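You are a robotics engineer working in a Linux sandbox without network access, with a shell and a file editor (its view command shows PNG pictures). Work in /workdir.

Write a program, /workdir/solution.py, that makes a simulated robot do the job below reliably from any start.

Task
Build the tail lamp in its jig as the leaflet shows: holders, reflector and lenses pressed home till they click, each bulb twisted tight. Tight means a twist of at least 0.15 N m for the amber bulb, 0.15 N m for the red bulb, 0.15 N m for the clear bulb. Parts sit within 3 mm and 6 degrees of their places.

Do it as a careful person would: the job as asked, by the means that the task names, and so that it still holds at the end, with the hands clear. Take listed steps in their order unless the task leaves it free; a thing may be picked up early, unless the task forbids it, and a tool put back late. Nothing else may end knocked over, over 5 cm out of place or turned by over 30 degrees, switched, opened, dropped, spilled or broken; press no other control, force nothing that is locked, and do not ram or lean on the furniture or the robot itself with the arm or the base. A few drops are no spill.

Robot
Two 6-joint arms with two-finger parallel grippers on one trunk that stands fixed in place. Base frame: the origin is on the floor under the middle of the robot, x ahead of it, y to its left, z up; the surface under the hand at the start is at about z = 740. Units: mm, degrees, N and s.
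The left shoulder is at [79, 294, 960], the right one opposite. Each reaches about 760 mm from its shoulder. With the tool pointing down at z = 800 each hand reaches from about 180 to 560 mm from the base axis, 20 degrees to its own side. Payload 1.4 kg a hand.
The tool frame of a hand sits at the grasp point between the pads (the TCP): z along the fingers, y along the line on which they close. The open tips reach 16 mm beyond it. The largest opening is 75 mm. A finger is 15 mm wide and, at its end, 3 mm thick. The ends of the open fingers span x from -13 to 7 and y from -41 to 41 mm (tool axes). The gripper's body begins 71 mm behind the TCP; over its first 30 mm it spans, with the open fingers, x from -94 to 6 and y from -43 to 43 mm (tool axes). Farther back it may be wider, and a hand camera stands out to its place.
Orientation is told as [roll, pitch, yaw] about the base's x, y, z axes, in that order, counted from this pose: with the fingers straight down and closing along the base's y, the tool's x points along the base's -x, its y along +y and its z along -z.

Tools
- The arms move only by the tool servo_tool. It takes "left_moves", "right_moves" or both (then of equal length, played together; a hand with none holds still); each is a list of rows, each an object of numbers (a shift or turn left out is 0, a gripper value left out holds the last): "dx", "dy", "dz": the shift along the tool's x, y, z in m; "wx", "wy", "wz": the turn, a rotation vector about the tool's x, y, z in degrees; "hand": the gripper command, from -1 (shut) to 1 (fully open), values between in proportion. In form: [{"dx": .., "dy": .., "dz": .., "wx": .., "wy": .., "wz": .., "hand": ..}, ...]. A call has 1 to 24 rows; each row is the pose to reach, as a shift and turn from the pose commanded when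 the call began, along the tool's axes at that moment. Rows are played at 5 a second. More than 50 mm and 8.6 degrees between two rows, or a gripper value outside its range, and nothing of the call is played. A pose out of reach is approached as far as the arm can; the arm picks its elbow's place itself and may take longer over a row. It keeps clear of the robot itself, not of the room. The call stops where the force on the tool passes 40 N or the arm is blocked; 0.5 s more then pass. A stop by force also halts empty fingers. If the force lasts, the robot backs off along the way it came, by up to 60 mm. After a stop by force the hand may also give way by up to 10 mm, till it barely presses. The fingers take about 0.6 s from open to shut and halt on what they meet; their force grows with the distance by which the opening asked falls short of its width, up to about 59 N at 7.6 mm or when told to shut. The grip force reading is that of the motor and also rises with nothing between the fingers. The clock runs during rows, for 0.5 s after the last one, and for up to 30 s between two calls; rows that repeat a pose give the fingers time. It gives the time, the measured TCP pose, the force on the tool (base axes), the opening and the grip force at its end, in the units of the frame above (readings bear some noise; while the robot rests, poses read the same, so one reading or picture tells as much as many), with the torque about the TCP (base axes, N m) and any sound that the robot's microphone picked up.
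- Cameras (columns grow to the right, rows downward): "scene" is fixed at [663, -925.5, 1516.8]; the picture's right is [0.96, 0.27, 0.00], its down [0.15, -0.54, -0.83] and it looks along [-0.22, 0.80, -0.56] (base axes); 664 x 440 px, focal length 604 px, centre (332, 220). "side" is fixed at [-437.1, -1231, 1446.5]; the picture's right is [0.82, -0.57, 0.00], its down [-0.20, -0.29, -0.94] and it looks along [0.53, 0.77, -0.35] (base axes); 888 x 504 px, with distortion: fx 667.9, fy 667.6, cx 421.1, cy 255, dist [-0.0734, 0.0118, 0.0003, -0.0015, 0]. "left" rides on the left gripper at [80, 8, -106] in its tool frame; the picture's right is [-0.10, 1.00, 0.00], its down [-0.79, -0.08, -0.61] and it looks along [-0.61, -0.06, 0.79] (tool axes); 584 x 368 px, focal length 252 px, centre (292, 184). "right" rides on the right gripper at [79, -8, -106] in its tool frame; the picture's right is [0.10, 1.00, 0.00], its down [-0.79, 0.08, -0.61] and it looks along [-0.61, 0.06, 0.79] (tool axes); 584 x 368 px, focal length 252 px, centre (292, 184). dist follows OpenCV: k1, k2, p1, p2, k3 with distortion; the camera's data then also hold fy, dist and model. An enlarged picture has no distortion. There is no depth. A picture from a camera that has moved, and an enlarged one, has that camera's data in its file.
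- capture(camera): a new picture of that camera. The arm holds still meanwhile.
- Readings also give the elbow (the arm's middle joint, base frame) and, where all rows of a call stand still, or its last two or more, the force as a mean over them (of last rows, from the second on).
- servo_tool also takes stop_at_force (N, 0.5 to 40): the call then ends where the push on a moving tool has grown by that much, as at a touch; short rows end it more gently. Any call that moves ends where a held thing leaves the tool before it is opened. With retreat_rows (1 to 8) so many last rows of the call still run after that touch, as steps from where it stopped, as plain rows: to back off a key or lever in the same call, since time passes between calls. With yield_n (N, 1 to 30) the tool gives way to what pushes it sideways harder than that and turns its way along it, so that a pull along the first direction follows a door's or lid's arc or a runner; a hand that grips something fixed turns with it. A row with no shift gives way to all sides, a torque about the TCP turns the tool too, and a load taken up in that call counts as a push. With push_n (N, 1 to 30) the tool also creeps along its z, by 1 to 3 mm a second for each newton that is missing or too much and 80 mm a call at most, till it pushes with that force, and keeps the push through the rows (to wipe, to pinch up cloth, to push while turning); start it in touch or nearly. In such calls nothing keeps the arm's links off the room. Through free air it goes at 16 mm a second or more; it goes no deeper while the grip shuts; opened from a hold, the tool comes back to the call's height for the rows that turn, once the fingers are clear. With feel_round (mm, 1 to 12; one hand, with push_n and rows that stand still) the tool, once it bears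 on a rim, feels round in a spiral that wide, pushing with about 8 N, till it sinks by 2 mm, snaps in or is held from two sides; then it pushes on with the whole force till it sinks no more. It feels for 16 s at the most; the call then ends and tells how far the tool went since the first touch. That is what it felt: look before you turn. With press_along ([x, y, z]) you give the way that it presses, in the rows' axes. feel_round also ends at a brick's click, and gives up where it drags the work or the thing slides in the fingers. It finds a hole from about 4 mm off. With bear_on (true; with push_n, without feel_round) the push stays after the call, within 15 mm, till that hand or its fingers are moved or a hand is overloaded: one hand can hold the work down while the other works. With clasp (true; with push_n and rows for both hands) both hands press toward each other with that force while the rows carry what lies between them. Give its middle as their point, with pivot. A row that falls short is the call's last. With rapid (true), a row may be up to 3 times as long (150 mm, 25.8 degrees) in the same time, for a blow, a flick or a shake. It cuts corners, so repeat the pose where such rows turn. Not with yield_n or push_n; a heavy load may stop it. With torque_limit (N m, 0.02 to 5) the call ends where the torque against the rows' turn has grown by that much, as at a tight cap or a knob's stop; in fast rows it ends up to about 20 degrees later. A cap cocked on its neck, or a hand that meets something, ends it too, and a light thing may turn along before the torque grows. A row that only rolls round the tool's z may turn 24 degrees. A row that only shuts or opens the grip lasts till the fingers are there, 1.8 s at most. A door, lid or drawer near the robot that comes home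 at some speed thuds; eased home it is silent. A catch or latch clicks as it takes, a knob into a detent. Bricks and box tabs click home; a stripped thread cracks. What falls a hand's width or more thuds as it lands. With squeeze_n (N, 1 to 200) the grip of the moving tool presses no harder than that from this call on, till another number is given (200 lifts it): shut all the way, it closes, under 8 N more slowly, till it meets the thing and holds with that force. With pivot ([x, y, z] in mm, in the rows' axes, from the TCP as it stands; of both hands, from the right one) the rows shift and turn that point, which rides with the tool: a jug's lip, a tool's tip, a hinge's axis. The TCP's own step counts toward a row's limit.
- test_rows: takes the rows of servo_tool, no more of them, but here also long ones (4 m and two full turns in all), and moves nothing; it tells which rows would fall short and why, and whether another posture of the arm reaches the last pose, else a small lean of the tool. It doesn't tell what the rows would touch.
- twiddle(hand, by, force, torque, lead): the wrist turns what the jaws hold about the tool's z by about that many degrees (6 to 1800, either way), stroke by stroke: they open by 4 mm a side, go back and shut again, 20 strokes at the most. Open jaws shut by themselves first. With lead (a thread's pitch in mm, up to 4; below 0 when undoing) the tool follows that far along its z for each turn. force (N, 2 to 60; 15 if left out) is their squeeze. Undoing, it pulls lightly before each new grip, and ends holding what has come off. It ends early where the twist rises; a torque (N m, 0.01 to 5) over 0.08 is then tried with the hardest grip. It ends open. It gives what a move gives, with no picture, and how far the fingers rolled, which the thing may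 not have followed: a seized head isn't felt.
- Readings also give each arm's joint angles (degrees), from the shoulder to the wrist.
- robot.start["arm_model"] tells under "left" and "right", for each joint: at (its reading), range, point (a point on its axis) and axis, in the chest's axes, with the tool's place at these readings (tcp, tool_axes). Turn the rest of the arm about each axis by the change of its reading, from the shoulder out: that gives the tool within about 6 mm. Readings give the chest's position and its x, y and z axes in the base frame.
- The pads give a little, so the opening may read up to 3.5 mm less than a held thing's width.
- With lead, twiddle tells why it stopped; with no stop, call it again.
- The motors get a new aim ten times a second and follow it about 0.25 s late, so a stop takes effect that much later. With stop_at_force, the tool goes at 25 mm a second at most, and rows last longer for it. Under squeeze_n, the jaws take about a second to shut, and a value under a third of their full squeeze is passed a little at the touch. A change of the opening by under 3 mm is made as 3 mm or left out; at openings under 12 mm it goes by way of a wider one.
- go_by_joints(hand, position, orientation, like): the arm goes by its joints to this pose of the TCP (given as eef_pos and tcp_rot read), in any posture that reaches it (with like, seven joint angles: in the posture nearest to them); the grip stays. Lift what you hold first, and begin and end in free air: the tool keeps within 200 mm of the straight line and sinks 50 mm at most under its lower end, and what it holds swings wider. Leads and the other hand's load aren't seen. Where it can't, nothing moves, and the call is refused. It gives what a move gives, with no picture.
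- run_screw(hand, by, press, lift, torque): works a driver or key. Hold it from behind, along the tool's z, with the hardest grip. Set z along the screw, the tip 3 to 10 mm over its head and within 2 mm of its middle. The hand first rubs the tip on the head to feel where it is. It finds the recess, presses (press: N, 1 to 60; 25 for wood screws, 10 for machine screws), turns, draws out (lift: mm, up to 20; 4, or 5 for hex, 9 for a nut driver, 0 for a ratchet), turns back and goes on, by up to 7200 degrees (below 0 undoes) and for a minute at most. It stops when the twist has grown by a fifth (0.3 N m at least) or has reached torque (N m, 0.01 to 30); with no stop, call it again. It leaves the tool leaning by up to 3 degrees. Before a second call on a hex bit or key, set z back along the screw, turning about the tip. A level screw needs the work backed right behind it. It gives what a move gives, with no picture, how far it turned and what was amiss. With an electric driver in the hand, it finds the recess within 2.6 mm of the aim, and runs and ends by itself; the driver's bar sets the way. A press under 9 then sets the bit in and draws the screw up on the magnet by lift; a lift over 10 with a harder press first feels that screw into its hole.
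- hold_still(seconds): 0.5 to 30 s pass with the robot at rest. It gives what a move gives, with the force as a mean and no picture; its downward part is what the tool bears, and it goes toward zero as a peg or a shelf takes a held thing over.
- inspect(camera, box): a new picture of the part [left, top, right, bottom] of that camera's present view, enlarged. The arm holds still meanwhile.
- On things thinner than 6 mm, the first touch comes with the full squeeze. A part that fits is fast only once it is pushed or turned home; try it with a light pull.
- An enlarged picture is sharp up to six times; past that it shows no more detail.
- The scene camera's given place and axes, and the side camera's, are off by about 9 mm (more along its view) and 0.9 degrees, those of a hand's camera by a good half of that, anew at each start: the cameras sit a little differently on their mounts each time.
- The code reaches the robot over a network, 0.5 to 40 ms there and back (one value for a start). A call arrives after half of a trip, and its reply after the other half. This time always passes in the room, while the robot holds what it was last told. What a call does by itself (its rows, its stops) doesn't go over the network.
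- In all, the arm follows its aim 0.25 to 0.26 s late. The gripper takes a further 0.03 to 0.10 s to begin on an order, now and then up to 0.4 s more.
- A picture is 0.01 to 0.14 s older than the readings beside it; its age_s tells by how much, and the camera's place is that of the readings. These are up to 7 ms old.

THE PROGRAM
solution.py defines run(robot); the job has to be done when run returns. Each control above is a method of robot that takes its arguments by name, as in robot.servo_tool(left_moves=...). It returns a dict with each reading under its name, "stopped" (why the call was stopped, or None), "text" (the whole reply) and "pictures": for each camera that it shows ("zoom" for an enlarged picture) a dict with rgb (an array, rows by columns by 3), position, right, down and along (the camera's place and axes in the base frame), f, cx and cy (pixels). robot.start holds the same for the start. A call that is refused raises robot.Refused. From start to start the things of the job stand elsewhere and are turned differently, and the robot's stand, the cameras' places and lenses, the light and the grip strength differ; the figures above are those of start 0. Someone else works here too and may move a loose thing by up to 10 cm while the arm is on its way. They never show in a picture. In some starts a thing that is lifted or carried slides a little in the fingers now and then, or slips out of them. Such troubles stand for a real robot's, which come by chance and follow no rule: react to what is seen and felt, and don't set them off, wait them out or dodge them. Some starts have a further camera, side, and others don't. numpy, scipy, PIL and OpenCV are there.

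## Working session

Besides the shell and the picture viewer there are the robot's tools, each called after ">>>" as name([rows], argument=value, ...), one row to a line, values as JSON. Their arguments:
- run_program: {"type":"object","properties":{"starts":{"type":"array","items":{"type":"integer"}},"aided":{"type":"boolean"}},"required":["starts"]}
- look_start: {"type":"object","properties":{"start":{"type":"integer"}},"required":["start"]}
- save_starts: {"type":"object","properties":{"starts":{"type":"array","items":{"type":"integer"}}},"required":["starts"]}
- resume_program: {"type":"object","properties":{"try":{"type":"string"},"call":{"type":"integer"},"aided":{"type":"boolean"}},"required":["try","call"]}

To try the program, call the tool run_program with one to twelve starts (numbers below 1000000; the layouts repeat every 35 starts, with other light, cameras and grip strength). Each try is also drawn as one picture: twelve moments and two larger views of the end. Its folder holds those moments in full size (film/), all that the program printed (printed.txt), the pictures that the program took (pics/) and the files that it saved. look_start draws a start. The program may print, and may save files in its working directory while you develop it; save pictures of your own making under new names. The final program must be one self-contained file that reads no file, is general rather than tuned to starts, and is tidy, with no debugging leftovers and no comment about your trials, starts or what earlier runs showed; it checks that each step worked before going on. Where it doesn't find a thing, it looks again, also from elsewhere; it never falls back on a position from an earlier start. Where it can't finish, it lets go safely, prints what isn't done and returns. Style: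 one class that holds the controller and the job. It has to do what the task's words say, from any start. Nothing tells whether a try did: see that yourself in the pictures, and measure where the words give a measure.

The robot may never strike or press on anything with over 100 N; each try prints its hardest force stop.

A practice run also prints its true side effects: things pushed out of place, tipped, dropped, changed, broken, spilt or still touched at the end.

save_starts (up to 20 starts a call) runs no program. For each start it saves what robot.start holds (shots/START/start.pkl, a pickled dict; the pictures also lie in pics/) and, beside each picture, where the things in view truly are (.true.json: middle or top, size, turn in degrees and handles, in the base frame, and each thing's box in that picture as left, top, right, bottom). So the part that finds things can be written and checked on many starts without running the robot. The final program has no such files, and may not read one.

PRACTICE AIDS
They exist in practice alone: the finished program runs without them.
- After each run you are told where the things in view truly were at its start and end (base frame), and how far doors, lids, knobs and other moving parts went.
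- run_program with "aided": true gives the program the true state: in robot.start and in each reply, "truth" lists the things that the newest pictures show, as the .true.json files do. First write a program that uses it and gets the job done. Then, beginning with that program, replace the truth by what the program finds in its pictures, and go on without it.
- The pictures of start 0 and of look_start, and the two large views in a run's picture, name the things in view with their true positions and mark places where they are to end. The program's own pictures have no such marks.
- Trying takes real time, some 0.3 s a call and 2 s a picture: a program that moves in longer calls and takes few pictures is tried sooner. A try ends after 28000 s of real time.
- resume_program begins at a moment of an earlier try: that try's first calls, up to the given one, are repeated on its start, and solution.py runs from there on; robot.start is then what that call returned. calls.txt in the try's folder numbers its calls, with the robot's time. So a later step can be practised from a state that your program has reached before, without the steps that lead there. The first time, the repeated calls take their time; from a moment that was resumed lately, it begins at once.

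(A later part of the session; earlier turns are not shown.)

```bash
cd /workdir; cat src/30_sight.py src/40_room.py
```

```text
    # ------------------------------------------------------------ finding things

    def colour_map(self, view, colour):
        """How surely each pixel has a colour, from 0 to 1."""
        if not view.colours:
            log = np.log((view.smooth + 5) / self.tint[view.hand]).astype(np.float32)
            view.colours[None] = (log[..., 0] - log[..., 1], log[..., 2] - log[..., 1], log.mean(2))
        if colour not in view.colours:
            inside = [np.minimum(value - low, high - value) / soft + .5
                      for value, (low, high), soft in zip(view.colours[None], COLOURS[colour], (.04, .04, .25))]
            view.colours[colour] = np.clip(np.minimum.reduce(inside), 0, 1)
        return view.colours[colour]

    def balance(self, view):
        """Takes the bench top's colour from a picture that shows mostly the bench."""
        seen = view.smooth[~view.mask] + 5
        seen = seen[seen.sum(1) > np.percentile(seen.sum(1), 35)]
        self.tint[view.hand] = np.median(seen, axis=0)
        view.colours.clear()

    def known(self, *but):
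        return [t for t in self.things.values()
                if t.T is not None and all(t is not other for other in but + tuple(self.held.values()))]

    def support(self, thing, spot):
        """The height of what a thing at this spot stands on."""
        height = BENCH_Z
        if thing.kind not in ("jig", "board", "leaflet"):
            for other in self.known(thing):
                if other.kind in ("jig", "board", "housing"):
                    base = other.shape.solids[0].corners
                    if (np.abs(apply(inv(other.T), np.r_[spot[:2], other.T[2, 3]])[:2]) < base.max(0)[:2]).all():
                        height = max(height, apply(other.T, base)[:, 2].max())
        return height

    def blind(self, view, thing):
        """The pixels that tell nothing about a thing: the hand, other things and all but the bench."""
        out = view.mask.copy()
        if thing is not self.jig:
            out |= ~covered(view, self.jig.T, [(x, y, z) for x in np.linspace(*BENCH_X, 25)
                                               for y in np.linspace(*BENCH_Y, 25) for z in (-JIG_TOP, 30)])
        for other in self.known(thing):
            if other.kind == "leaflet":
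                out |= grown(covered(view, other.T, other.shape.edges[:, :3]), int(view.f / 40))
            elif apply(inv(view.T) @ other.T, other.corners)[:, 2].min() > 20:
                for colour, area in painted(view, other, other.T).items():
                    if colour not in ("brown", "wood", "black") or alike(colour, thing.colour):
                        out |= grown(area, int(1.5 + view.f / 250))
        return out

    def blobs(self, view, thing, blind):
        """Patches of a thing's colour as (promise, pixel), the likeliest first."""
        colours = [thing.colour] + ["black"] * (thing.kind == "reflector" and thing.rests is thing.all_rests)
        found = ((np.max([self.colour_map(view, colour) for colour in colours], 0) > .5) & ~blind).astype(np.uint8)
        found = cv2.morphologyEx(found, cv2.MORPH_OPEN, np.ones((3, 3), np.uint8))
        found = cv2.morphologyEx(found, cv2.MORPH_CLOSE, np.ones((5, 5), np.uint8))
        _, _, stats, centres = cv2.connectedComponentsWithStats(found)
        out = []
        for k in np.argsort(-stats[1:, cv2.CC_STAT_AREA])[:10] + 1:
            spot = on_plane(view, centres[k], BENCH_Z + thing.rests[0][2, 3] + thing.middle[2])
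            outline = pixels(view, shift(*spot[:2], BENCH_Z) @ thing.rests[0], thing.corners)
            ratio = stats[k, cv2.CC_STAT_AREA] / max(cv2.contourArea(cv2.convexHull(outline.astype(np.float32))), 1)
            distance = norm(spot - view.T[:3, 3])
            if ratio > .1 and distance < 900:
                out.append((min(ratio / .7, 1, 1.5 / ratio) / (distance + 300), centres[k]))
        return sorted(out, key=lambda blob: -blob[0])

    def match(self, view, thing, pixel, blind, again=2):
        """The few resting poses near a pixel that cover a thing's colours best."""
        height = apply(thing.rests[0], thing.middle)[2]
        floor = self.support(thing, on_plane(view, pixel, BENCH_Z + 5 + height))
        spot = on_plane(view, pixel, floor + height)
        scale = 24 * apply(inv(view.T), spot)[2] / (thing.radius * view.f)
        warp = np.c_[scale * np.eye(2), 56 - scale * np.asarray(pixel)]
        small = Record(T=view.T, f=view.f * scale, centre=(view.centre - pixel) * scale + 38, size=np.array([76, 76]))
        evidence, tried = {}, []
        for colour in {p.colour for p in thing.shape.patches} & set(COLOURS):
            vote = ((2 * self.colour_map(view, colour) - .9) * ~blind).astype(np.float32)
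            evidence[colour] = cv2.warpAffine(cv2.GaussianBlur(vote, (0, 0), max(.4 / scale, .3)), warp, (112, 112))
        for r, rest in enumerate(thing.rests):
            upright = abs(rest[2, 2]) > .9
            span = 360 if not upright else 360 / thing.symmetry if thing.symmetry else 1
            for yaw in np.arange(0, span, 15 if thing.radius < 60 else 6):
                T = shift(*spot[:2], floor) @ turn(2, yaw) @ rest
                score = sum(cv2.matchTemplate(evidence[colour], area.astype(np.float32), cv2.TM_CCORR)
                            for colour, area in painted(small, thing, T).items() if colour in evidence)
                _, best, _, corner = cv2.minMaxLoc(score)
                moved = on_plane(view, pixel + (np.array(corner) - 18) / scale, spot[2])
                tried.append((best, r, shift(*(moved - spot)) @ T))
        tried.sort(key=lambda entry: -entry[0])
        chosen = [tried[0][1:]]
        for score, r, T in tried:
            same = [other for k, other in chosen if k == r]
            if score > .75 * tried[0][0] and len(same) < 3 and all(self.apart(thing, T, U)[1] > 40 for U in same):
                chosen.append((r, T))
        better = pixels(view, chosen[0][1], thing.middle)
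        if again and norm(better - pixel) * scale > (2 if thing.radius > 60 else 8):
            return self.match(view, thing, better, blind, again - 1)
        return [T for _, T in chosen]

    @staticmethod
    def apart(thing, A, B):
        """The distance and the angle between two poses of a thing, but for turns that don't show."""
        distance = norm(apply(A, thing.middle) - apply(B, thing.middle))
        if not thing.symmetry:
            return distance, angle_between(A[:3, 2], B[:3, 2])
        return distance, min(norm(between(A @ turn(2, 360 * k / thing.symmetry), B)[3:])
                             for k in range(thing.symmetry))

    @staticmethod
    def spread(thing, T, across, up, tilt, yaw):
        """The covariance of a thing's pose from deviations of its middle in the base's axes."""
        J = carried(pose(thing.middle, T[:3, :3].T))
        return J @ np.diag(np.square([across, across, up, tilt, tilt, yaw])) @ J.T

    def agreement(self, view, thing, T, blind):
        """How well the colours agree with a thing at T, from 0 to 1, and how much of it shows."""
        X = apply(inv(view.T) @ T, thing.corners)
        outline = project(view, X).astype(np.float32)
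        size = max(cv2.contourArea(cv2.convexHull(outline)), 1)
        rim = int(np.sqrt(size) / 7) + 2
        low, high = np.clip([outline.min(0) - rim, outline.max(0) + rim + 1], 0, view.size).astype(int)
        if X[:, 2].min() < 20 or (high - low).min() < 4:
            return 0., 0.
        window = np.s_[low[1]:high[1], low[0]:high[0]]
        areas = painted(Record(T=view.T, f=view.f, centre=view.centre - low, size=high - low), thing, T)
        whole, open_ = np.logical_or.reduce(list(areas.values())), ~blind[window]
        right = sum((self.colour_map(view, colour)[window] if colour in COLOURS else area)[area & open_].sum()
                    for colour, area in areas.items())
        spilt = self.colour_map(view, thing.colour)[window][grown(whole, rim) & ~grown(whole, 1) & open_].sum()
        shown = (whole & open_).sum()
        return right / (shown + spilt + 1), min(shown / size, 1.)

    def settle(self, view, thing, T, slack=1.):
        """Fits a thing that rests at about T."""
        depth = max(apply(inv(view.T) @ T, thing.middle)[2], 50)
        T = shift(z=self.support(thing, apply(T, thing.middle)) - apply(T, thing.corners)[:, 2].min()) @ T
        return fit_edges(view, thing.shape, T, self.spread(thing, T, 15, slack, slack, 15),
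                         max(thing.radius / 14, 3.5) * view.f / depth, view.mask)

    def find(self, thing, views, near=None, slack=1., tries=5):
        """The fit of a thing that agrees best with these views, if need be within 120 mm of a pose."""
        blinds, fits = [self.blind(view, thing) for view in views], []
        spot = None if near is None else apply(near, thing.middle)
        blobs = [(promise, k, pixel) for k, view in enumerate(views)
                 for promise, pixel in self.blobs(view, thing, blinds[k])
                 if near is None or norm(on_plane(view, pixel, spot[2]) - spot) < 120 + thing.radius]
        guesses = [(k, T) for _, k, pixel in sorted(blobs, key=lambda blob: -blob[0])[:tries]
                   for T in self.match(views[k], thing, pixel, blinds[k])]
        for k, T in guesses + [(0, near)] * (near is not None):
            fit = self.settle(views[k], thing, T, slack)
            if fit:
                colour, shown = np.array([self.agreement(v, thing, fit.T, b) for v, b in zip(views, blinds)]).T
                fit.colour, fit.view = colour @ shown / max(shown.sum(), .7), views[k]
                fit.quality = fit.colour * fit.found
                fits.append(fit)
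        return max(fits, key=lambda fit: fit.quality * np.sqrt(fit.hits.sum()), default=None)

    def find_leaflet(self, views):
        """Finds the leaflet's lower edge, beyond the jig, in a plan of the bench made from the views."""
        leaflet, edge = self.things["leaflet"], np.inf
        slope = leaflet.corners[:, 2].max() / leaflet.corners[:, 1].max()
        x, y = np.meshgrid(np.arange(-480, 481, 4.), np.arange(20, 441, 4.))
        strip = np.full((17, 121), -1, np.float32)
        strip[9:, 8:-8] = 1
        frames = [self.jig.T @ shift(z=-JIG_TOP) @ turn(2, yaw) for yaw in range(-24, 25, 2)]
        for _ in range(2):
            tried = []
            for frame in frames:
                votes = np.zeros(x.shape, np.float32)
                for view in views:
                    X = apply(inv(view.T) @ frame, np.stack([x, y, slope * np.clip(y - edge, 0, 40)], -1))
                    vote = ((2 * self.colour_map(view, "white") - 1) * ~view.mask).astype(np.float32)
                    votes += cv2.remap(vote, project(view, X).astype(np.float32), None, cv2.INTER_LINEAR) * (X[..., 2] > 50)
                _, score, _, (i, j) = cv2.minMaxLoc(cv2.matchTemplate(np.clip(votes, -1, 1), strip, cv2.TM_CCORR))
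                tried.append((score, x[0, i + 60], y[j + 9, 0] - 2, frame))
            score, middle, edge, frame = max(tried, key=lambda entry: entry[0])
            frames = [frame]
        if score > .35 * strip.size:
            leaflet.T = frame @ shift(middle, edge)

    # ------------------------------------------------------------ calibration

    def sight_fingers(self, view):
        """Notes where the camera sees its own fingers."""
        hand = view.hand
        tool, J = view.T @ inv(camera_mount(hand)), carried(camera_mount(hand))
        cov, nothing = J @ np.diag(np.square(MOUNT_SPREAD)) @ J.T, np.zeros_like(view.mask)
        starts = [view.T @ shift(x, y, z) @ inv(camera_mount(hand))
                  for x in (-5, 5) for y in (-5, 5) for z in (-10, 0, 10)]
        fits = [fit_edges(view, finger_shape(view.width), tool, cov, view.f / 22, nothing, T) for T in starts]
        fit = max(filter(None, fits), key=lambda fit: fit.found, default=None)
        if fit and fit.found > .5:
            self.note(view, fit, (.6, .6, .6, .5, .5, .5), False)

    def note(self, view, fit, noise, of_jig):
        """Keeps a view's sighting of the jig or the fingers for the calibration, in place of an earlier one."""
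        cov = inv(fit.information + 1e-6 * np.eye(6)) + np.diag(np.square(noise))
        self.sightings = [s for s in self.sightings if s.joints is not view.joints]
        self.sightings.append(Record(hand=view.hand, joints=view.joints, seen=inv(view.T) @ fit.T, of_jig=of_jig,
                                     weight=np.linalg.cholesky(inv(cov)).T))
        view.found = fit.found
        self.calibrate()
        self.place_view(view)

    def calibrate(self):
        """Solves for both arms' joint offsets and shifts, their cameras' seats and the jig's place."""
        def arm(hand, x):
            """Fifteen unknowns make an arm; it is nearly true at a usual pose before its shoulder."""
            shoulder = self.shoulder[hand]
            usual = pose(shoulder + (280, 0, -100), DOWN)
            bent = arm_links(hand, shoulder, arm_joints(hand, shoulder, usual) + x[..., :6])[0]
            return x[..., :6], x[..., 12:] + (usual - bent)[..., :3, 3], camera_mount(hand) @ step(x[..., 6:12])

        def jig_at(x):
            return shift(z=BENCH_Z + JIG_TOP) @ step(x[..., [0, 1, 0, 0, 0, 2]] * (1, 1, 0, 0, 0, 1))

        def misses(X):
            out = [X[:, :30] / np.tile(np.r_[JOINT_SPREAD, MOUNT_SPREAD, 3, 3, 3], 2), (X[:, 30:] - x[30:]) / 200]
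            for k, hand in enumerate(SIDE):
                joints, offset, mount = arm(hand, X[:, 15 * k:15 * k + 15])
                for s in (s for s in self.sightings if s.hand == hand):
                    tool = arm_links(hand, self.shoulder[hand] + offset, s.joints + joints)[0]
                    miss = between(mount @ s.seen, inv(tool) @ jig_at(X[:, 30:]) if s.of_jig else np.eye(4)) @ s.weight.T
                    out.append(miss / (1 + miss[0] @ miss[0] / 40) ** .5)
            return np.hstack(out)

        jig = np.eye(4) if self.jig.T is None else self.jig.T
        x = np.r_[self.solved, jig[:2, 3], np.degrees(np.arctan2(jig[1, 0], jig[0, 0]))]
        for _ in range(20):
            m = misses(x + np.vstack([np.zeros(33), 1e-4 * np.eye(33)]))
            change = np.linalg.lstsq((m[1:] - m[0]).T / 1e-4, -m[0], rcond=None)[0]
            x = x + change
            if np.abs(change).max() < .02:
                break
        self.solved = x[:30]
        for k, hand in enumerate(SIDE):
            self.joint_offset[hand], self.arm_offset[hand], self.mount[hand] = arm(hand, x[15 * k:15 * k + 15])
        if self.jig.T is not None:
            self.jig.T = jig_at(x[30:])

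    # ------------------------------------------------------------ keeping clear

    def relief(self, *but, floor=0):
        """Height maps of the bench and all that stands on it, by how many mm they are widened."""
        heights = np.full(MAP_CELLS, BENCH_Z + floor, np.float32)
        for thing in self.known(*but):
            for body in thing.shape.solids:
                corners = apply(thing.T, body.corners)
                i, j = np.nonzero(chart(corners))
                top = corners[:, 2].max()
                if thing.kind == "leaflet":
                    depth = apply(inv(thing.T), np.c_[(np.c_[i, j] + .5) * CELL + MAP_CORNER, i * 0 + BENCH_Z])[:, 1]
                    top = BENCH_Z + (top - BENCH_Z) * ramp(depth, -8, body.corners[:, 1].max() - 8)
                heights[i, j] = np.maximum(heights[i, j], top)
        if self.jig.T is not None:
            heights[:, int((self.jig.T[1, 3] - BENCH_X[0] - MAP_CORNER[1]) / CELL):] = 2000
        return {by: cv2.dilate(heights, cv2.getStructuringElement(cv2.MORPH_ELLIPSE, (by + 1, by + 1)))
                for by in (0, 2, 4, 8, 16)}

    @staticmethod
    def above(heights, points):
        """The least height of each set of points over a height map."""
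        return (points[..., 2] - under(heights, points)).min(-1)

    def body_room(self, hand, T, width, relief):
        """How far the gripper's body and the wrist stay above the things and off the other arm."""
        points = hand_points(width)
        P = self.bulk(hand, T, points[points[:, 2] < -30])
        parked = np.maximum(np.maximum(SIDE[hand] * P[..., 1] + 230, P[..., 0] - 400), 940 - P[..., 2]).min(-1)
        return np.minimum(self.above(relief[16], P), parked)

    def path_room(self, hand, T, relief):
        """How far the hand and what it holds stay above the things at the tool poses T."""
        room = np.minimum(self.body_room(hand, T, self.width(hand), relief) - 8,
                          self.above(relief[8], apply(T, hand_points(self.width(hand)))))
        thing = self.held[hand]
        if thing:
            room = np.minimum(room, self.above(relief[8], apply(T @ thing.grip, thing.shape.edges[::7, :3])))
        return room

    def ways(self, hand, goal, floor):
        """Paths to a tool pose: first the clear ones, from the lowest up, then the less clear ones."""
        start, relief, others = self.aim(hand), self.relief(floor=floor), []
        needed = min(5, self.margin(hand, np.array([start, goal])).min() - .5)
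        for pull in (0, 60, -50, 130):
            for level in (0, 80, 95, 110, 130, 170, 230):
                ends = []
                for T in (start, goal):
                    inward = unit(np.r_[self.shoulder[hand][:2] - T[:2, 3], 0])
                    lifted = shift(*pull * inward[:2], max(BENCH_Z + level - T[2, 3], abs(pull) / 3)) @ T
                    ends += [lifted if self.margin(hand, lifted) > needed or not pull else shift(z=lifted[2, 3] - T[2, 3]) @ T]
                path = np.concatenate([ends[:1], self.joint_path(hand, *ends)])
                fine = np.array(subdivide(path[0], path, 12, 4))
                merit = min(self.path_room(hand, fine, relief).min() - 14, 0) + 5 * min(self.margin(hand, fine).min() - needed, 0)
                path = [B for A, B in zip([start, *path], [*path, goal]) if norm(between(A, B)) > .05] or [goal]
                if merit == 0:
                    yield path
                else:
                    others.append((merit - len(others) / 10, path))
        yield from (path for _, path in sorted(others, key=lambda way: -way[0])[:5])

    def travel(self, hand, goal, opening=None, rest=1):
        """Brings the tool to a pose, with the other arm parked.  Tells whether it got there.

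        Where the robot can follow none of the paths, it goes half way and tries anew from there."""
        other, opening = "right" if hand == "left" else "left", None if self.held[hand] else opening
        if norm(self.aim(other)[:3, 3] - self.parking(other)[:3, 3]) > 60 and norm(between(goal, self.parking(hand))) > 1:
            self.travel(other, self.parking(other), rest=0)
        for floor in (LENS_TOP - 10, LENS_TOP + 25, LENS_TOP + 25):
            whole, again = tee(islice(self.ways(hand, goal, floor), 8))
            halves = (path[:len(path) // 2] for path in again if len(path) > 5)
            path = next((path for path in chain(whole, halves) if self.in_reach(hand, path)), None)
            if not path:
                break
            arrives = norm(between(path[-1], goal)) < 1
            if not self.play(hand, path, opening, rest if arrives else 2):
                if arrives:
                    return True
                self.take_stock(hand)
            if self.held[hand] and not self.still_holds(hand):
                return False
        self.failed += [goal] * 3
        return False

    def parking(self, hand):
        return pose(self.shoulder[hand] + (205, 30 * SIDE[hand], 35), about(1, -9) @ DOWN)

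    def look(self, hand, point, distance, points=None, yaw=None, pitch=0, roll=0, opening=None):
        """Looks at a point from as near the wished side as can be reached."""
        radial = np.degrees(np.arctan2(*(point - self.shoulder[hand])[1::-1]))
        yaw = radial if yaw is None else yaw
        options = [(abs(dy) / 30 + abs(dp) / 15 + dd / 40 + abs(roll - r) / 15,
                    self.viewpoint(hand, point, distance + dd, yaw + dy, pitch + dp, r))
                   for dy in range(-90, 91, 15) for dp in range(-45, 31, 15) for dd in (0, 35, 80, 140, 220)
                   for r in {roll, 0}]
        T = np.array([T for _, T in options])
        margin = self.margin(hand, T)
        cost = (np.array([c for c, _ in options]) + 2 * np.maximum(6 - margin, 0) + 20 * ramp(margin, 3, 0)
                + np.maximum(22 - self.path_room(hand, T, self.relief(floor=LENS_TOP - 10)), 0))
        any(self.travel(hand, T[k], opening, 2) for k in cost.argsort()[:12:4])
        return self.picture(hand, points)
```

```bash
cd /workdir; cat src/45_plan.py src/50_survey.py
```

```text
    # ------------------------------------------------------------ planning

    def tool_costs(self, hand, T, width, relief):
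        """How awkward it is to come down to the tool poses T with the jaws round so wide a thing."""
        cost = np.full(T.shape[:-2], 99.)
        fit = (T[..., 2, 2] < -.42) & (np.abs(T[..., 2, 1]) < .3)
        margin = np.minimum(self.margin(hand, T[fit]), self.margin(hand, shift(z=HOVER) @ T[fit]))
        fit[fit] = margin > -1
        T, margin, opening = T[fit], margin[margin > -1], min(width + 2 * JAW_GAP, FULL_OPEN)
        if len(T):
            points = hand_points(opening)
            fingers, body = apply(T, points[points[:, 2] > -30]), apply(T, points[points[:, 2] < -30])
            cost[fit] = (2 * ramp(margin, 16, 4) + 20 * ramp(margin, 4, -1)
                         + (angle_between(T[:, :3, 2], (0, 0, -1)) / 30) ** 2 + 15 * np.abs(T[:, 2, 1])
                         + sum(weight * ramp(self.above(relief[by], fingers), 1, -4)
                               for by, weight in ((0, 25), (2, 6), (4, 2), (8, 1)))
                         + 25 * ramp(self.above(relief[4], body), 6, -4)
                         + 6 * ramp(self.body_room(hand, T, opening, relief), 14, -20)
                         + sum(3 * (norm(T[:, :2, 3] - F[:2, 3], axis=1) < 25) * ramp(norm(T[:, :3, :3] - F[:3, :3], axis=(1, 2)), 1.2, 0)
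                               for F in self.failed))
        return cost

    def grasp_costs(self, thing, places, relief):
        """For each place of a thing and each pair of hand and grasp, the least cost and its tool pose."""
        costs, poses = [], []
        for hand in SIDE:
            for grasp in thing.grasps:
                T = places[:, None] @ grasp.poses
                cost = self.tool_costs(hand, T, grasp.width, relief) + grasp.cost
                costs.append(cost.min(1))
                poses.append(T[np.arange(len(T)), cost.argmin(1)])
        return np.stack(costs, 1), np.stack(poses, 1)

    def free_places(self, thing, relief):
        """Resting poses of a thing on the open bench, each well apart from the other things."""
        nearest = max(250, self.jig.T[0, 3] + BENCH_Y[0] + 45)
        x, y = np.meshgrid(np.arange(nearest, 621, 15.), self.jig.T[1, 3] + np.arange(-330, 331, 15.))
        spots = np.c_[x.ravel(), y.ravel(), np.full(x.size, BENCH_Z)]
        bench = chart(apply(self.jig.T, [(x, y, 0) for x in BENCH_X for y in BENCH_Y]))
        clear = cv2.distanceTransform(bench * (relief[0] < BENCH_Z + 1), cv2.DIST_L2, 5) * CELL
        for spot in self.taken:
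            spots = spots[norm(spots - spot, axis=1) > 45]
        turns = np.concatenate([turn(2, np.arange(0, 360 / thing.symmetry if thing.symmetry else 1, 15)
                                     if rest[2, 2] > .9 else np.arange(0, 360, 20)) @ rest for rest in thing.rests[:2]])
        places = pose(spots)[:, None] @ turns
        room = under(clear, apply(places, thing.shape.edges[::len(thing.shape.edges) // 60, :3])).min(-1)
        merit = np.minimum(room.max(1), 60) - norm(spots[:, :2] - (400, 0), axis=1) / 15
        chosen = []
        while len(chosen) < 9 and merit.max() > -15:
            k = merit.argmax()
            chosen.append(places[k][room[k] > min(22, room[k].max() - 4)])
            merit[norm(spots - spots[k], axis=1) < 75] = -99
        return np.concatenate(chosen)

    def plan(self, thing):
        """The next move of a thing on the easiest way to its seat; a thing in the way goes aside.

        A thing that is hard to take may be taken askew, which the closing jaws put right, and set down nearer."""
        relief, ways = self.relief(thing), [(hand, grasp) for hand in SIDE for grasp in thing.grasps]
        skews = FITS[thing.kind].skew * np.array([0, -.5, .5, -1, 1])
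        lies = askew(thing, thing.grasps[0].point, skews)
        takes, tools = self.grasp_costs(thing, lies, relief)
        takes += np.where(skews, 6 + np.abs(skews) / 4, 0)[:, None]
        if self.holder_of(thing):
            takes[:] = [0 if self.held[hand] is thing and grasp is thing.grasp else 999 for hand, grasp in ways]
        seat = self.seat(thing)
        (seating,), (seat_tools,) = self.grasp_costs(thing, seat[None], self.relief(*self.loose()) if thing.aside else relief)
        seating += [grasp.seating for _, grasp in ways]
        best, lie = (takes[0] + seating).argmin(), 0
        cost, place, release = (takes[0] + seating)[best] + 999 * thing.aside, seat, seat_tools[best]
        if cost > REGRASP + 3:
            places = self.free_places(thing, relief)
            there, poses = self.grasp_costs(thing, places, relief)
            onward = seating
            for _ in range(3):
                by_bench = there + REGRASP + (there + onward).min(1)[:, None]
                onward = np.minimum(seating, by_bench.min(0))
            total = takes.min(0) + by_bench
            k, way = np.unravel_index(total.argmin(), total.shape)
            if total[k, way] < cost:
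                best, lie, cost, place, release = way, takes[:, way].argmin(), total[k, way], places[k], poses[k, way]
        hand, grasp = ways[best]
        if cost > HOPELESS and self.holder_of(thing):
            return self.anyhow(thing, places[:, :3, 3])
        if cost > HOPELESS:
            hand = min(SIDE, key=lambda hand: norm(middle_of(thing) - self.shoulder[hand]))
        grip = inv(grasp.poses[0]) if self.holder_of(thing) else inv(tools[lie, best]) @ lies[lie]
        return Record(hand=hand, grasp=grasp, grip=grip, skew=skews[lie], release=release, cost=cost, final=place is seat)

    def anyhow(self, thing, spots):
        """The move that puts a held thing on the bench as it hangs, where no resting pose can be reached."""
        hand = self.holder_of(thing)
        T = (pose(spots)[:, None] @ pose(axes=about(2, np.arange(-90, 91, 30)) @ DOWN)).reshape(-1, 4, 4)
        T[:, 2, 3] += BENCH_Z - apply(T @ thing.grip, thing.corners)[..., 2].min(1)
        release = T[self.tool_costs(hand, T, thing.width, self.relief()).argmin()]
        return Record(hand=hand, grasp=thing.grasp, grip=thing.grip, release=release, cost=HOPELESS, final=False)

    def holder_of(self, thing):
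        """The hand that holds a thing, if any."""
        return next((hand for hand in SIDE if self.held[hand] is thing), None)

    def loose(self):
        return [t for t in self.things.values() if t.grasps and not t.home]

    def seat(self, thing):
        """Where a thing is to end."""
        if thing is self.housing:
            return self.jig.T.copy()
        frame = self.housing.T if self.housing.home else self.jig.T
        if thing.kind == "reflector":
            return frame @ shift(REFLECTOR_X, 0, DECK)
        colours = HOLDER_COLOURS if thing.kind == "holder" else LAMP_COLOURS
        height = {"holder": DECK - FLANGE, "bulb": DECK - FLANGE + HOLDER_TOP - BORE, "lens": DECK}[thing.kind]
        return frame @ shift(SOCKET_X[colours.index(thing.name.split()[0])], 0, height)

    # ------------------------------------------------------------ the survey

    def jig_sightings(self, hand):
        return sum(s.of_jig and s.hand == hand for s in self.sightings)

    def note_jig(self, view, T, reach):
        """Fits the jig near a pose and takes that into the calibration, unless the view has given a better fit."""
        fit = fit_edges(view, self.jig.shape, T, self.spread(self.jig, T, 10, 10, 4, 4), reach, view.mask)
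        if fit and fit.found > max(view.found, .55) and fit.count > 100:
            if self.jig.T is None:
                self.jig.T = fit.T
            self.note(view, fit, (.4, .4, .4, .15, .15, .15), True)

    def sight_jig(self, views):
        """Looks for the jig in the best of these views."""
        fit = self.find(self.jig, views, slack=6, tries=3)
        if fit and fit.quality > .3:
            self.note_jig(fit.view, fit.T, 5)

    def overlook(self, hand):
        """Views from high above that cover an arm's side of the bench, each time from other places."""
        s, views, aside = SIDE[hand], [], (0, 1, -1)[self.rounds[hand] % 3]
        self.rounds[hand] += 1
        for x, y, yaw, pitch in ((270, 330, 0, 0), (430, 330, 0, -2), (405, 80, -15, -8), (280, 40, -15, 0)):
            axes = about(2, s * (yaw - 15 * aside)) @ about(1, pitch) @ DOWN
            self.travel(hand, pose((x, s * (y + 40 * aside), 960), axes), 0, 2)
            views.append(self.picture(hand))
        return views

    def get_bearings(self, hand):
        """Calibrates an arm and gives its views of the bench."""
        s, views = SIDE[hand], self.overlook(hand)
        self.balance(views[1])
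        self.sight_jig(views)
        if self.jig.T is None:
            return views
        for view in views:
            self.place_view(view)
        if self.things["leaflet"].T is None:
            self.find_leaflet(views)
        for distance, yaw, pitch, roll in ((330, 0, 15, 0), (290, 45, 10, 0), (250, 10, -15, 20),
                                           (240, -10, 20, -20), (290, -50, 0, 0), (210, -10, 0, 0)):
            view = self.look(hand, self.jig.T[:3, 3], distance, None, s * yaw, pitch, s * roll)
            self.sight_jig([view])
            views.append(view)
        for view in 2 * views[::-1]:
            self.place_view(view)
            off = self.lamp_shift(view)
            if off is not None:
                self.note_jig(view, off @ self.jig.T, 3)
        return views

    def survey(self):
        """Calibrates both arms and finds all things.  Tells whether it found the jig."""
        views = []
        for hand in SIDE:
            self.sight_fingers(self.make_view(hand, self.robot.start["pictures"][hand], self.width(hand)))
        for hand in 3 * list(SIDE):
            if self.jig_sightings(hand) < 4:
                views += self.get_bearings(hand)
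        if self.jig.T is None:
            return False
        for view in views:
            self.place_view(view)
        self.find_leaflet(views)
        for thing in self.things.values():
            if thing.kind not in ("jig", "leaflet"):
                self.accept(thing, self.find(thing, views, slack=2), .1)
        return True

    @staticmethod
    def accept(thing, fit, least):
        """Takes a fit as a thing's pose if it is good enough.

        Turns that don't show are left out, and a thing that all but rests is taken to rest."""
        if not fit or fit.quality < least:
            return False
        axes = fit.T[:3, :3]
        if not thing.symmetry:
            x, y, z = axes[:, 2]
            axes = about(2, np.degrees(np.arctan2(y, x))) @ about(1, angle_between((x, y, z), (0, 0, 1)))
        up = max((rest[2, :3] for rest in thing.rests), key=lambda up: up @ axes[2])
        thing.leans = angle_between(up, axes[2]) > (3 if thing.grasps else 15)
        level = step(np.r_[0, 0, 0, np.degrees(np.cross(up, axes[2])) * (not thing.leans)])
        thing.T, thing.quality = pose(apply(fit.T, thing.middle), axes) @ level @ shift(*-thing.middle), fit.quality
        if not thing.grasps:
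            thing.T[2, 3] = BENCH_Z
        return True

    def surroundings(self, thing, by):
        return middle_of(thing) + (thing.radius + by) * np.vstack([np.eye(3)[:2], -np.eye(3)[:2], (0, 0, .4), (0, 0, -.4)])

    def examine(self, thing, view):
        """The best fit of a thing near its last place, resting or leaning."""
        fit = self.find(thing, [view], thing.T, tries=3)
        if fit and fit.quality < .6:
            leaning = self.find(thing, [view], fit.T, slack=8, tries=2)
            if leaning and leaning.quality > 1.15 * fit.quality:
                fit = leaning
        return self.which_way_up(thing, view, fit) if fit and thing.kind == "lens" else fit

    def which_way_up(self, lens, view, fit):
        """A lens is all but a cube: only its rings tell its top.  Without them, the fit of one that fell is poor."""
        middle = shift(*lens.middle)
        lies = fit.T @ middle @ pose(axes=Rotation.create_group("O").as_matrix()) @ inv(middle)
        lies = [T for T in lies if any(rest[2, :3] @ T[2, :3] > .7 for rest in lens.all_rests)]
        strength, T = max(((ring_strength(view, T), T) for T in lies), key=lambda entry: entry[0])
        if strength > .3 and T[:3, 2] @ fit.T[:3, 2] < .5:
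            lens.rests = lens.all_rests
            return self.find(lens, [view], T, slack=3, tries=0)
        if strength <= .3 and lens.rests is lens.all_rests:
            fit.quality = min(fit.quality, .3)
        return fit

    def locate(self, thing):
        """Finds a thing and its neighbours in a close look; searches the bench if it has gone.

        A poor fit will do at last, but never on the lamp, where the hand could take something else for it."""
        for attempt in range(6):
            if attempt > 2:
                thing.rests = thing.all_rests
            if thing.T is None and not self.search(thing):
                return False
            hand, spot = self.plan(thing).hand, middle_of(thing)
            radial = np.degrees(np.arctan2(*(spot - self.shoulder[hand])[1::-1]))
            view = self.look(hand, spot, max(185, 2.1 * thing.radius), self.surroundings(thing, 45),
                             radial + (0, 0, 45, -45, 80, -80)[attempt], 10, opening=FULL_OPEN)
            fit = self.examine(thing, view)
            on_lamp = fit and self.support(thing, apply(fit.T, thing.middle)) > BENCH_Z + BOARD_TOP + 5
            if self.accept(thing, fit, .45 if on_lamp else .35 if attempt < 3 else .2):
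                if norm(middle_of(thing) - spot) < 35:
                    for other in self.loose():
                        if other is not thing and other.T is not None and norm(middle_of(other) - spot) < 75:
                            self.accept(other, self.find(other, [view], other.T, tries=2), .4)
                    return True
            elif not self.accept(thing, self.find(thing, [self.picture(hand)], thing.T, slack=2), .15) or attempt == 3:
                thing.T = None if attempt % 2 else thing.T
        return False

    def search(self, thing):
        """Looks over the whole bench for a thing."""
        views = []
        for hand in SIDE:
            views += self.overlook(hand)
            if self.accept(thing, self.find(thing, views, slack=2), .4):
                return True
        return self.accept(thing, self.find(thing, views, slack=4, tries=10), .1)
```

```bash
cd /workdir; cat src/60_handling.py; cat src/80_job.py
```

```text
    # ------------------------------------------------------------ handling

    def steer(self, hand, goal, within, opening=None):
        """Moves the tool to a pose near by, and again if it rests too far from it.  Tells whether the way was free."""
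        before, stops = self.force(hand), 0
        for _ in range(4):
            stopped = self.play(hand, [goal], opening, 1, 14, stop_at_force=12)
            miss, stops = between(self.tool(hand), goal), stops + bool(stopped)
            if stops > 1 or norm(self.force(hand)) > norm(before) + 8:
                return False
            if norm(miss[:3]) < within and norm(miss[3:]) < within:
                break
            self.take_stock(hand, bool(stopped))
        return True

    def lower(self, hand, goal, force=10):
        """Goes straight down to a pose, or till something is met twice.  Gives the height that is left."""
        heights = []
        while len(heights) < 4 and self.play(hand, [goal], None, 1, 5, stop_at_force=force):
            heights.append(self.height(hand))
            if len(heights) > 1 and heights[-2] - heights[-1] < 2.5:
                break
        return self.height(hand) - goal[2, 3]

    def rise(self, hand, by, opening=None, stride=25):
        return self.play(hand, [shift(z=by) @ self.aim(hand)], opening, 0, stride)

    def jaws(self, hand, opening, squeeze=200):
        self.play(hand, [], opening, 1, squeeze_n=squeeze)

    def take(self, thing, move):
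        """Comes down on a thing from right over it and grips it.  Tells whether the hand then holds it."""
        hand, grasp = move.hand, thing.T @ inv(move.grip)
        opening = min(move.grasp.width + 2 * JAW_GAP + abs(move.skew), FULL_OPEN)
        free = self.steer(hand, shift(z=30) @ grasp, 2.5, opening) and self.lower(hand, grasp) < 5
        if free:
            if norm(between(self.tool(hand), grasp)[:3]) > 2.5 and self.force(hand)[2] < 5:
                self.take_stock(hand)
                self.steer(hand, grasp, 2.5)
            self.jaws(hand, 0, SQUEEZE)
        if not free or not -6 < self.width(hand) - move.grasp.width < 3:
            self.jaws(hand, opening)
            self.rise(hand, HOVER)
            self.failed.append(grasp)
            return False
        grip = inv(self.tool(hand)) @ thing.T
        thing.grip = thing.anchor = shift(y=-apply(grip, move.grasp.point)[1]) @ grip
        thing.width, thing.grasp, thing.balked, self.held[hand] = self.width(hand), move.grasp, 0, thing
        return True

    def pick(self, thing, move):
        """Picks up a thing that has just been located, if it is still there."""
        hand, expected, point = move.hand, thing.T, thing.grasps[0].point
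        if not self.travel(hand, shift(z=HOVER) @ askew(thing, point, move.skew) @ inv(move.grip), FULL_OPEN, 2):
            return False
        view = self.picture(hand, self.surroundings(thing, 22))
        fit = self.refit(view, thing, expected, self.spread(thing, expected, 2.5, 1.5, 2 if thing.leans else .7, 2))
        if (not fit or fit.quality < .45 * min(thing.quality, .6)
                or self.apart(thing, fit.T, expected)[0] > (8 if fit.quality < .6 else 15)):
            return False
        thing.T = self.untwisted(thing, fit.T, expected)
        thing.T = askew(thing, point, move.skew)
        if not self.take(thing, move):
            return False
        self.rise(hand, HOVER)
        return self.still_holds(hand)

    @staticmethod
    def untwisted(thing, T, like):
        """The pose T with such turns about its z as don't show, so as to be most like another."""
        D = inv(T) @ like
        spin = np.degrees(np.arctan2(D[1, 0] - D[0, 1], D[0, 0] + D[1, 1]))
        return T @ turn(2, round(spin * thing.symmetry / 360) * 360 / thing.symmetry if thing.symmetry else spin)

    def refit(self, view, thing, T, cov, starts=3):
        """Fits a thing that is expected at T with a covariance, by the edges that nothing hides."""
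        points, eye, held = apply(T, thing.shape.edges[:, :3]), view.T[:3, 3], self.held[view.hand]
        others = [(t, t.T) for t in self.known(thing, *getattr(thing, "members", ()))
                  if t.kind not in ("jig", "board", "leaflet")
                  and norm(middle_of(t) - apply(T, thing.middle)) < t.radius + thing.radius + 50]
        if held and held is not thing:
            others.append((held, view.T @ inv(self.mount[view.hand]) @ held.grip))
        shows, covers = np.ones(len(points), bool), view.mask.copy()
        for other, place in others:
            bears = other.kind == "housing" and other is not held
            shows &= ~hidden(apply(inv(place), eye), apply(inv(place), points), other.shape.solids, .4 if bears else -1.5)
            if not bears:
                covers |= covered(view, place, other.corners)
        shape = Record(edges=thing.shape.edges[shows], solids=thing.shape.solids)
        fits = list(filter(None, (fit_edges(view, shape, T, cov, 2 * sharpness(view), view.mask, start)
                                  for start in likely_poses(view, shape, T, cov, view.mask, starts))))
        for fit in fits:
            fit.colour = self.agreement(view, thing, fit.T, covers)[0]
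            fit.quality = fit.colour * fit.found
        return max(fits, key=lambda fit: fit.merit + fit.colour, default=None)

    def still_holds(self, hand):
        """Whether the jaws are still round the thing; if not, notes where it was lost."""
        thing = self.held[hand]
        if thing and self.width(hand) < thing.width - 8:
            thing.T, self.held[hand] = self.tool(hand) @ thing.grip, None
            thing.T[2, 3], thing.rests = BENCH_Z + 10, thing.all_rests
        return self.held[hand] is not None

    def fit_grip(self, view, grip, deviations, starts=1):
        """Fits the held thing near a grip, from which it may deviate about the pads' middle."""
        thing, tool = self.held[view.hand], view.T @ inv(self.mount[view.hand])
        J = carried(inv(grip) @ shift(*PAD))
        fit = self.refit(view, thing, tool @ grip, J @ np.diag(np.square(deviations)) @ J.T, starts)
        if not fit:
            return Record(grip=grip, found=0, score=0)
        fit.grip = inv(tool) @ self.untwisted(thing, fit.T, tool @ grip)
        swung = norm(between(thing.anchor, fit.grip)[3:])
        fit.score = max(fit.hits.sum() - .6 * (~fit.hits).sum(), 0) * (.5 + fit.colour) * (1 - swung / 150)
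        return fit

    def check_grip(self, view):
        """Sees how the held thing sits between the fingers: about as it was gripped, or else slid down or swung.

        That it has moved so must show against a second background too."""
        hand, thing = view.hand, self.held[view.hand]
        free, swing = (5, .7) if thing.kind == "bulb" else (1.2, 2)
        little, much = (1.2, .6, 1.2, free / 3, swing, free / 3), (3, .6, 3, free, 5, free)
        firm = self.fit_grip(view, thing.anchor, little, 3)
        thing.grip = firm.grip
        if firm.found > .85:
            return
        down = -self.tool(hand)[2, :3] * (1, 0, 1)
        changes = [(0, 0, 0, 0, y, 0) for y in range(-48, 49, 12)]
        changes += [(*down * slide, 0, y, 0) for slide in (7, 14, 21) for y in (-12, 0, 12)]
        changes += [(0, 0, 0, x, y, 0) for x in (-14, 14) for y in (-14, 0, 14) if thing.kind == "bulb"]
        loose = max((self.fit_grip(view, shift(*PAD) @ step(d) @ shift(*-PAD) @ thing.anchor, much) for d in changes),
                    key=lambda fit: fit.score)
        if loose.found > .65 and loose.score > 1.2 * firm.score:
            here = self.aim(hand)
            self.play(hand, [shift(z=30) @ here], None, 2)
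            view = self.picture(hand, apply(self.tool(hand) @ loose.grip, thing.corners), 2.2)
            firm, loose = self.fit_grip(view, thing.anchor, little, 3), self.fit_grip(view, loose.grip, little, 2)
            if loose.found > .65 and loose.score > 1.12 * firm.score:
                thing.grip = thing.anchor = loose.grip
                thing.grasp = min(thing.grasps, key=lambda grasp: norm(between(grasp.poses, inv(thing.grip)), axis=1).min())
            else:
                self.steer(hand, here, 3)

    def upright(self, hand, place):
        """The tool's pose, as near to the present one as may be, that brings the held thing to a place."""
        thing = self.held[hand]
        return self.untwisted(thing, place, self.aim(hand) @ thing.grip) @ inv(thing.grip)

    def let_go(self, hand, gap=JAW_GAP):
        """Opens the jaws by a gap a side and draws the hand off."""
        thing = self.held[hand]
        thing.T, self.held[hand] = self.tool(hand) @ thing.grip, None
        self.jaws(hand, min(thing.width + 2 * gap + 1, FULL_OPEN))
        self.rise(hand, HOVER - 15)

    def set_down(self, thing, move):
        """Puts the held thing on the bench; keeps it if it has swung or something seems to stand there."""
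        hand, place = move.hand, move.release @ move.grip
        if not self.travel(hand, shift(z=HOVER) @ move.release, rest=2) or not self.still_holds(hand):
            return
        self.check_grip(self.picture(hand, apply(self.tool(hand) @ thing.grip, thing.corners), 1.6))
        goal = self.upright(hand, place)
        if angle_between(goal[:3, 2], move.release[:3, 2]) > 14:
            if thing.balked < 2:
                thing.balked += 1
                return
            goal = shift(z=BENCH_Z - apply(move.release @ thing.grip, thing.corners)[:, 2].min()) @ move.release
        self.steer(hand, shift(z=14) @ goal, 4)
        if self.lower(hand, shift(z=-3) @ goal, 7) > 10 and not thing.balked:
            thing.balked += 1
            self.taken.append(np.r_[apply(place, thing.middle)[:2], BENCH_Z])
            self.rise(hand, HOVER)
        elif self.still_holds(hand):
            self.ease(hand)
            self.let_go(hand)
            thing.aside = False

    def bear(self, hand, T, load):
        """Bears down with a load at the height that the tool has got to."""
        return self.play(hand, [shift(z=self.height(hand) - FLEX * load - T[2, 3]) @ T], None, 1, load=load)

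    def ease(self, hand):
        """Takes the load off the hand, so that it stays where it is when the jaws open."""
        start = self.aim(hand)
        for load in (0, -3, -6):
            if self.force(hand)[2] > 4:
                self.bear(hand, start, load)

    # ------------------------------------------------------------ the job

    def fetch(self, thing):
        """Gets a thing into a grasp that can seat it and gives that move.  A thing in the way only goes aside."""
        aside = thing.aside
        for _ in range(10):
            if not self.holder_of(thing):
                if aside and not thing.aside or not self.locate(thing):
                    break
                move = self.plan(thing)
                if move.cost > HOPELESS or not self.pick(thing, move):
                    continue
            else:
                move = self.plan(thing)
            if move.final:
                return move
            self.set_down(thing, move)
        return None

    def on_jig(self, thing):
        corners = apply(inv(self.jig.T) @ thing.T, thing.corners)
        return (np.abs(corners[:, :2]) < self.jig.corners.max(0)[:2]).all(1).any()

    def clear_jig(self):
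        """Moves aside what lies on the jig.  Tells whether it is then bare."""
        for _ in range(12):
            there = [t for t in self.loose() if t.T is not None and t.kind != "housing" and self.on_jig(t)]
            if not there:
                return True
            thing = max(there, key=lambda t: apply(t.T, t.corners)[:, 2].max())
            thing.aside = True
            self.fetch(thing)
        return False

    def install(self, thing):
        """Fetches, seats and fastens one part, and sees that it sits."""
        self.heard.clear()
        if not self.left_standing(thing):
            move = (thing is not self.housing or self.clear_jig()) and self.fetch(thing)
            if not move or not self.insert(thing, move):
                return False
        if thing is self.housing:
            return self.check_housing()
        seat = self.seat(thing)
        if thing.kind == "bulb":
            fast = (self.apart(thing, thing.T, seat)[1] < 7 or self.reseat(thing)) and self.tighten(thing)
            seat = shift(z=-THREAD) @ seat
        else:
            fast = self.clicked() or self.reseat(thing) and self.clicked()
        if fast:
            self.housing.shape = join(self.housing.shape, moved(thing.shape, inv(self.housing.T) @ seat))
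            thing.T, thing.home = None, True
            self.check_housing()
        return fast

    def lay_down(self, at_all_costs=False):
        """Puts what is still held on the bench, if it can be laid down properly or has to go."""
        for hand in SIDE:
            for _ in range(4):
                thing = self.held[hand]
                if thing:
                    thing.aside = True
                    move = self.plan(thing)
                    if move.cost < HOPELESS or at_all_costs:
                        self.set_down(thing, move)
                    thing.aside = False

    def attempt(self, action, *arguments):
        """Runs a step.  One that the robot refuses, or that can't be worked out from the pictures, has failed."""
        try:
            return action(*arguments)
        except (self.robot.Refused, ValueError, IndexError) as trouble:
            print(f"{action.__name__} failed: {trouble}")
            for hand in SIDE:
                self.take_stock(hand, slack=True)
            return False

    def build(self, parts):
        """Installs the parts in their order; a part that fails is tried anew a few times."""
        while not all(thing.home for thing in parts):
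            thing = next(thing for thing in parts if not thing.home)
            thing.tries += 1
            if thing.tries > 7:
                return
            if not self.attempt(self.install, thing):
                self.attempt(self.lay_down)
                if self.housing.home:
                    self.attempt(self.check_housing)
                if thing.tries > 1:
                    thing.rests = thing.all_rests

    def run(self):
        parts = sorted((t for t in self.things.values() if t.kind in FITS), key=lambda t: list(FITS).index(t.kind))
        if self.attempt(self.survey) or self.attempt(self.survey):
            self.build(parts)
        self.attempt(self.lay_down, True)
        for hand in SIDE:
            self.attempt(self.travel, hand, self.parking(hand))
        undone = [thing.name for thing in parts if not thing.home]
        print("Not done: " + ", ".join(undone) if undone else "The tail lamp is built.")
```

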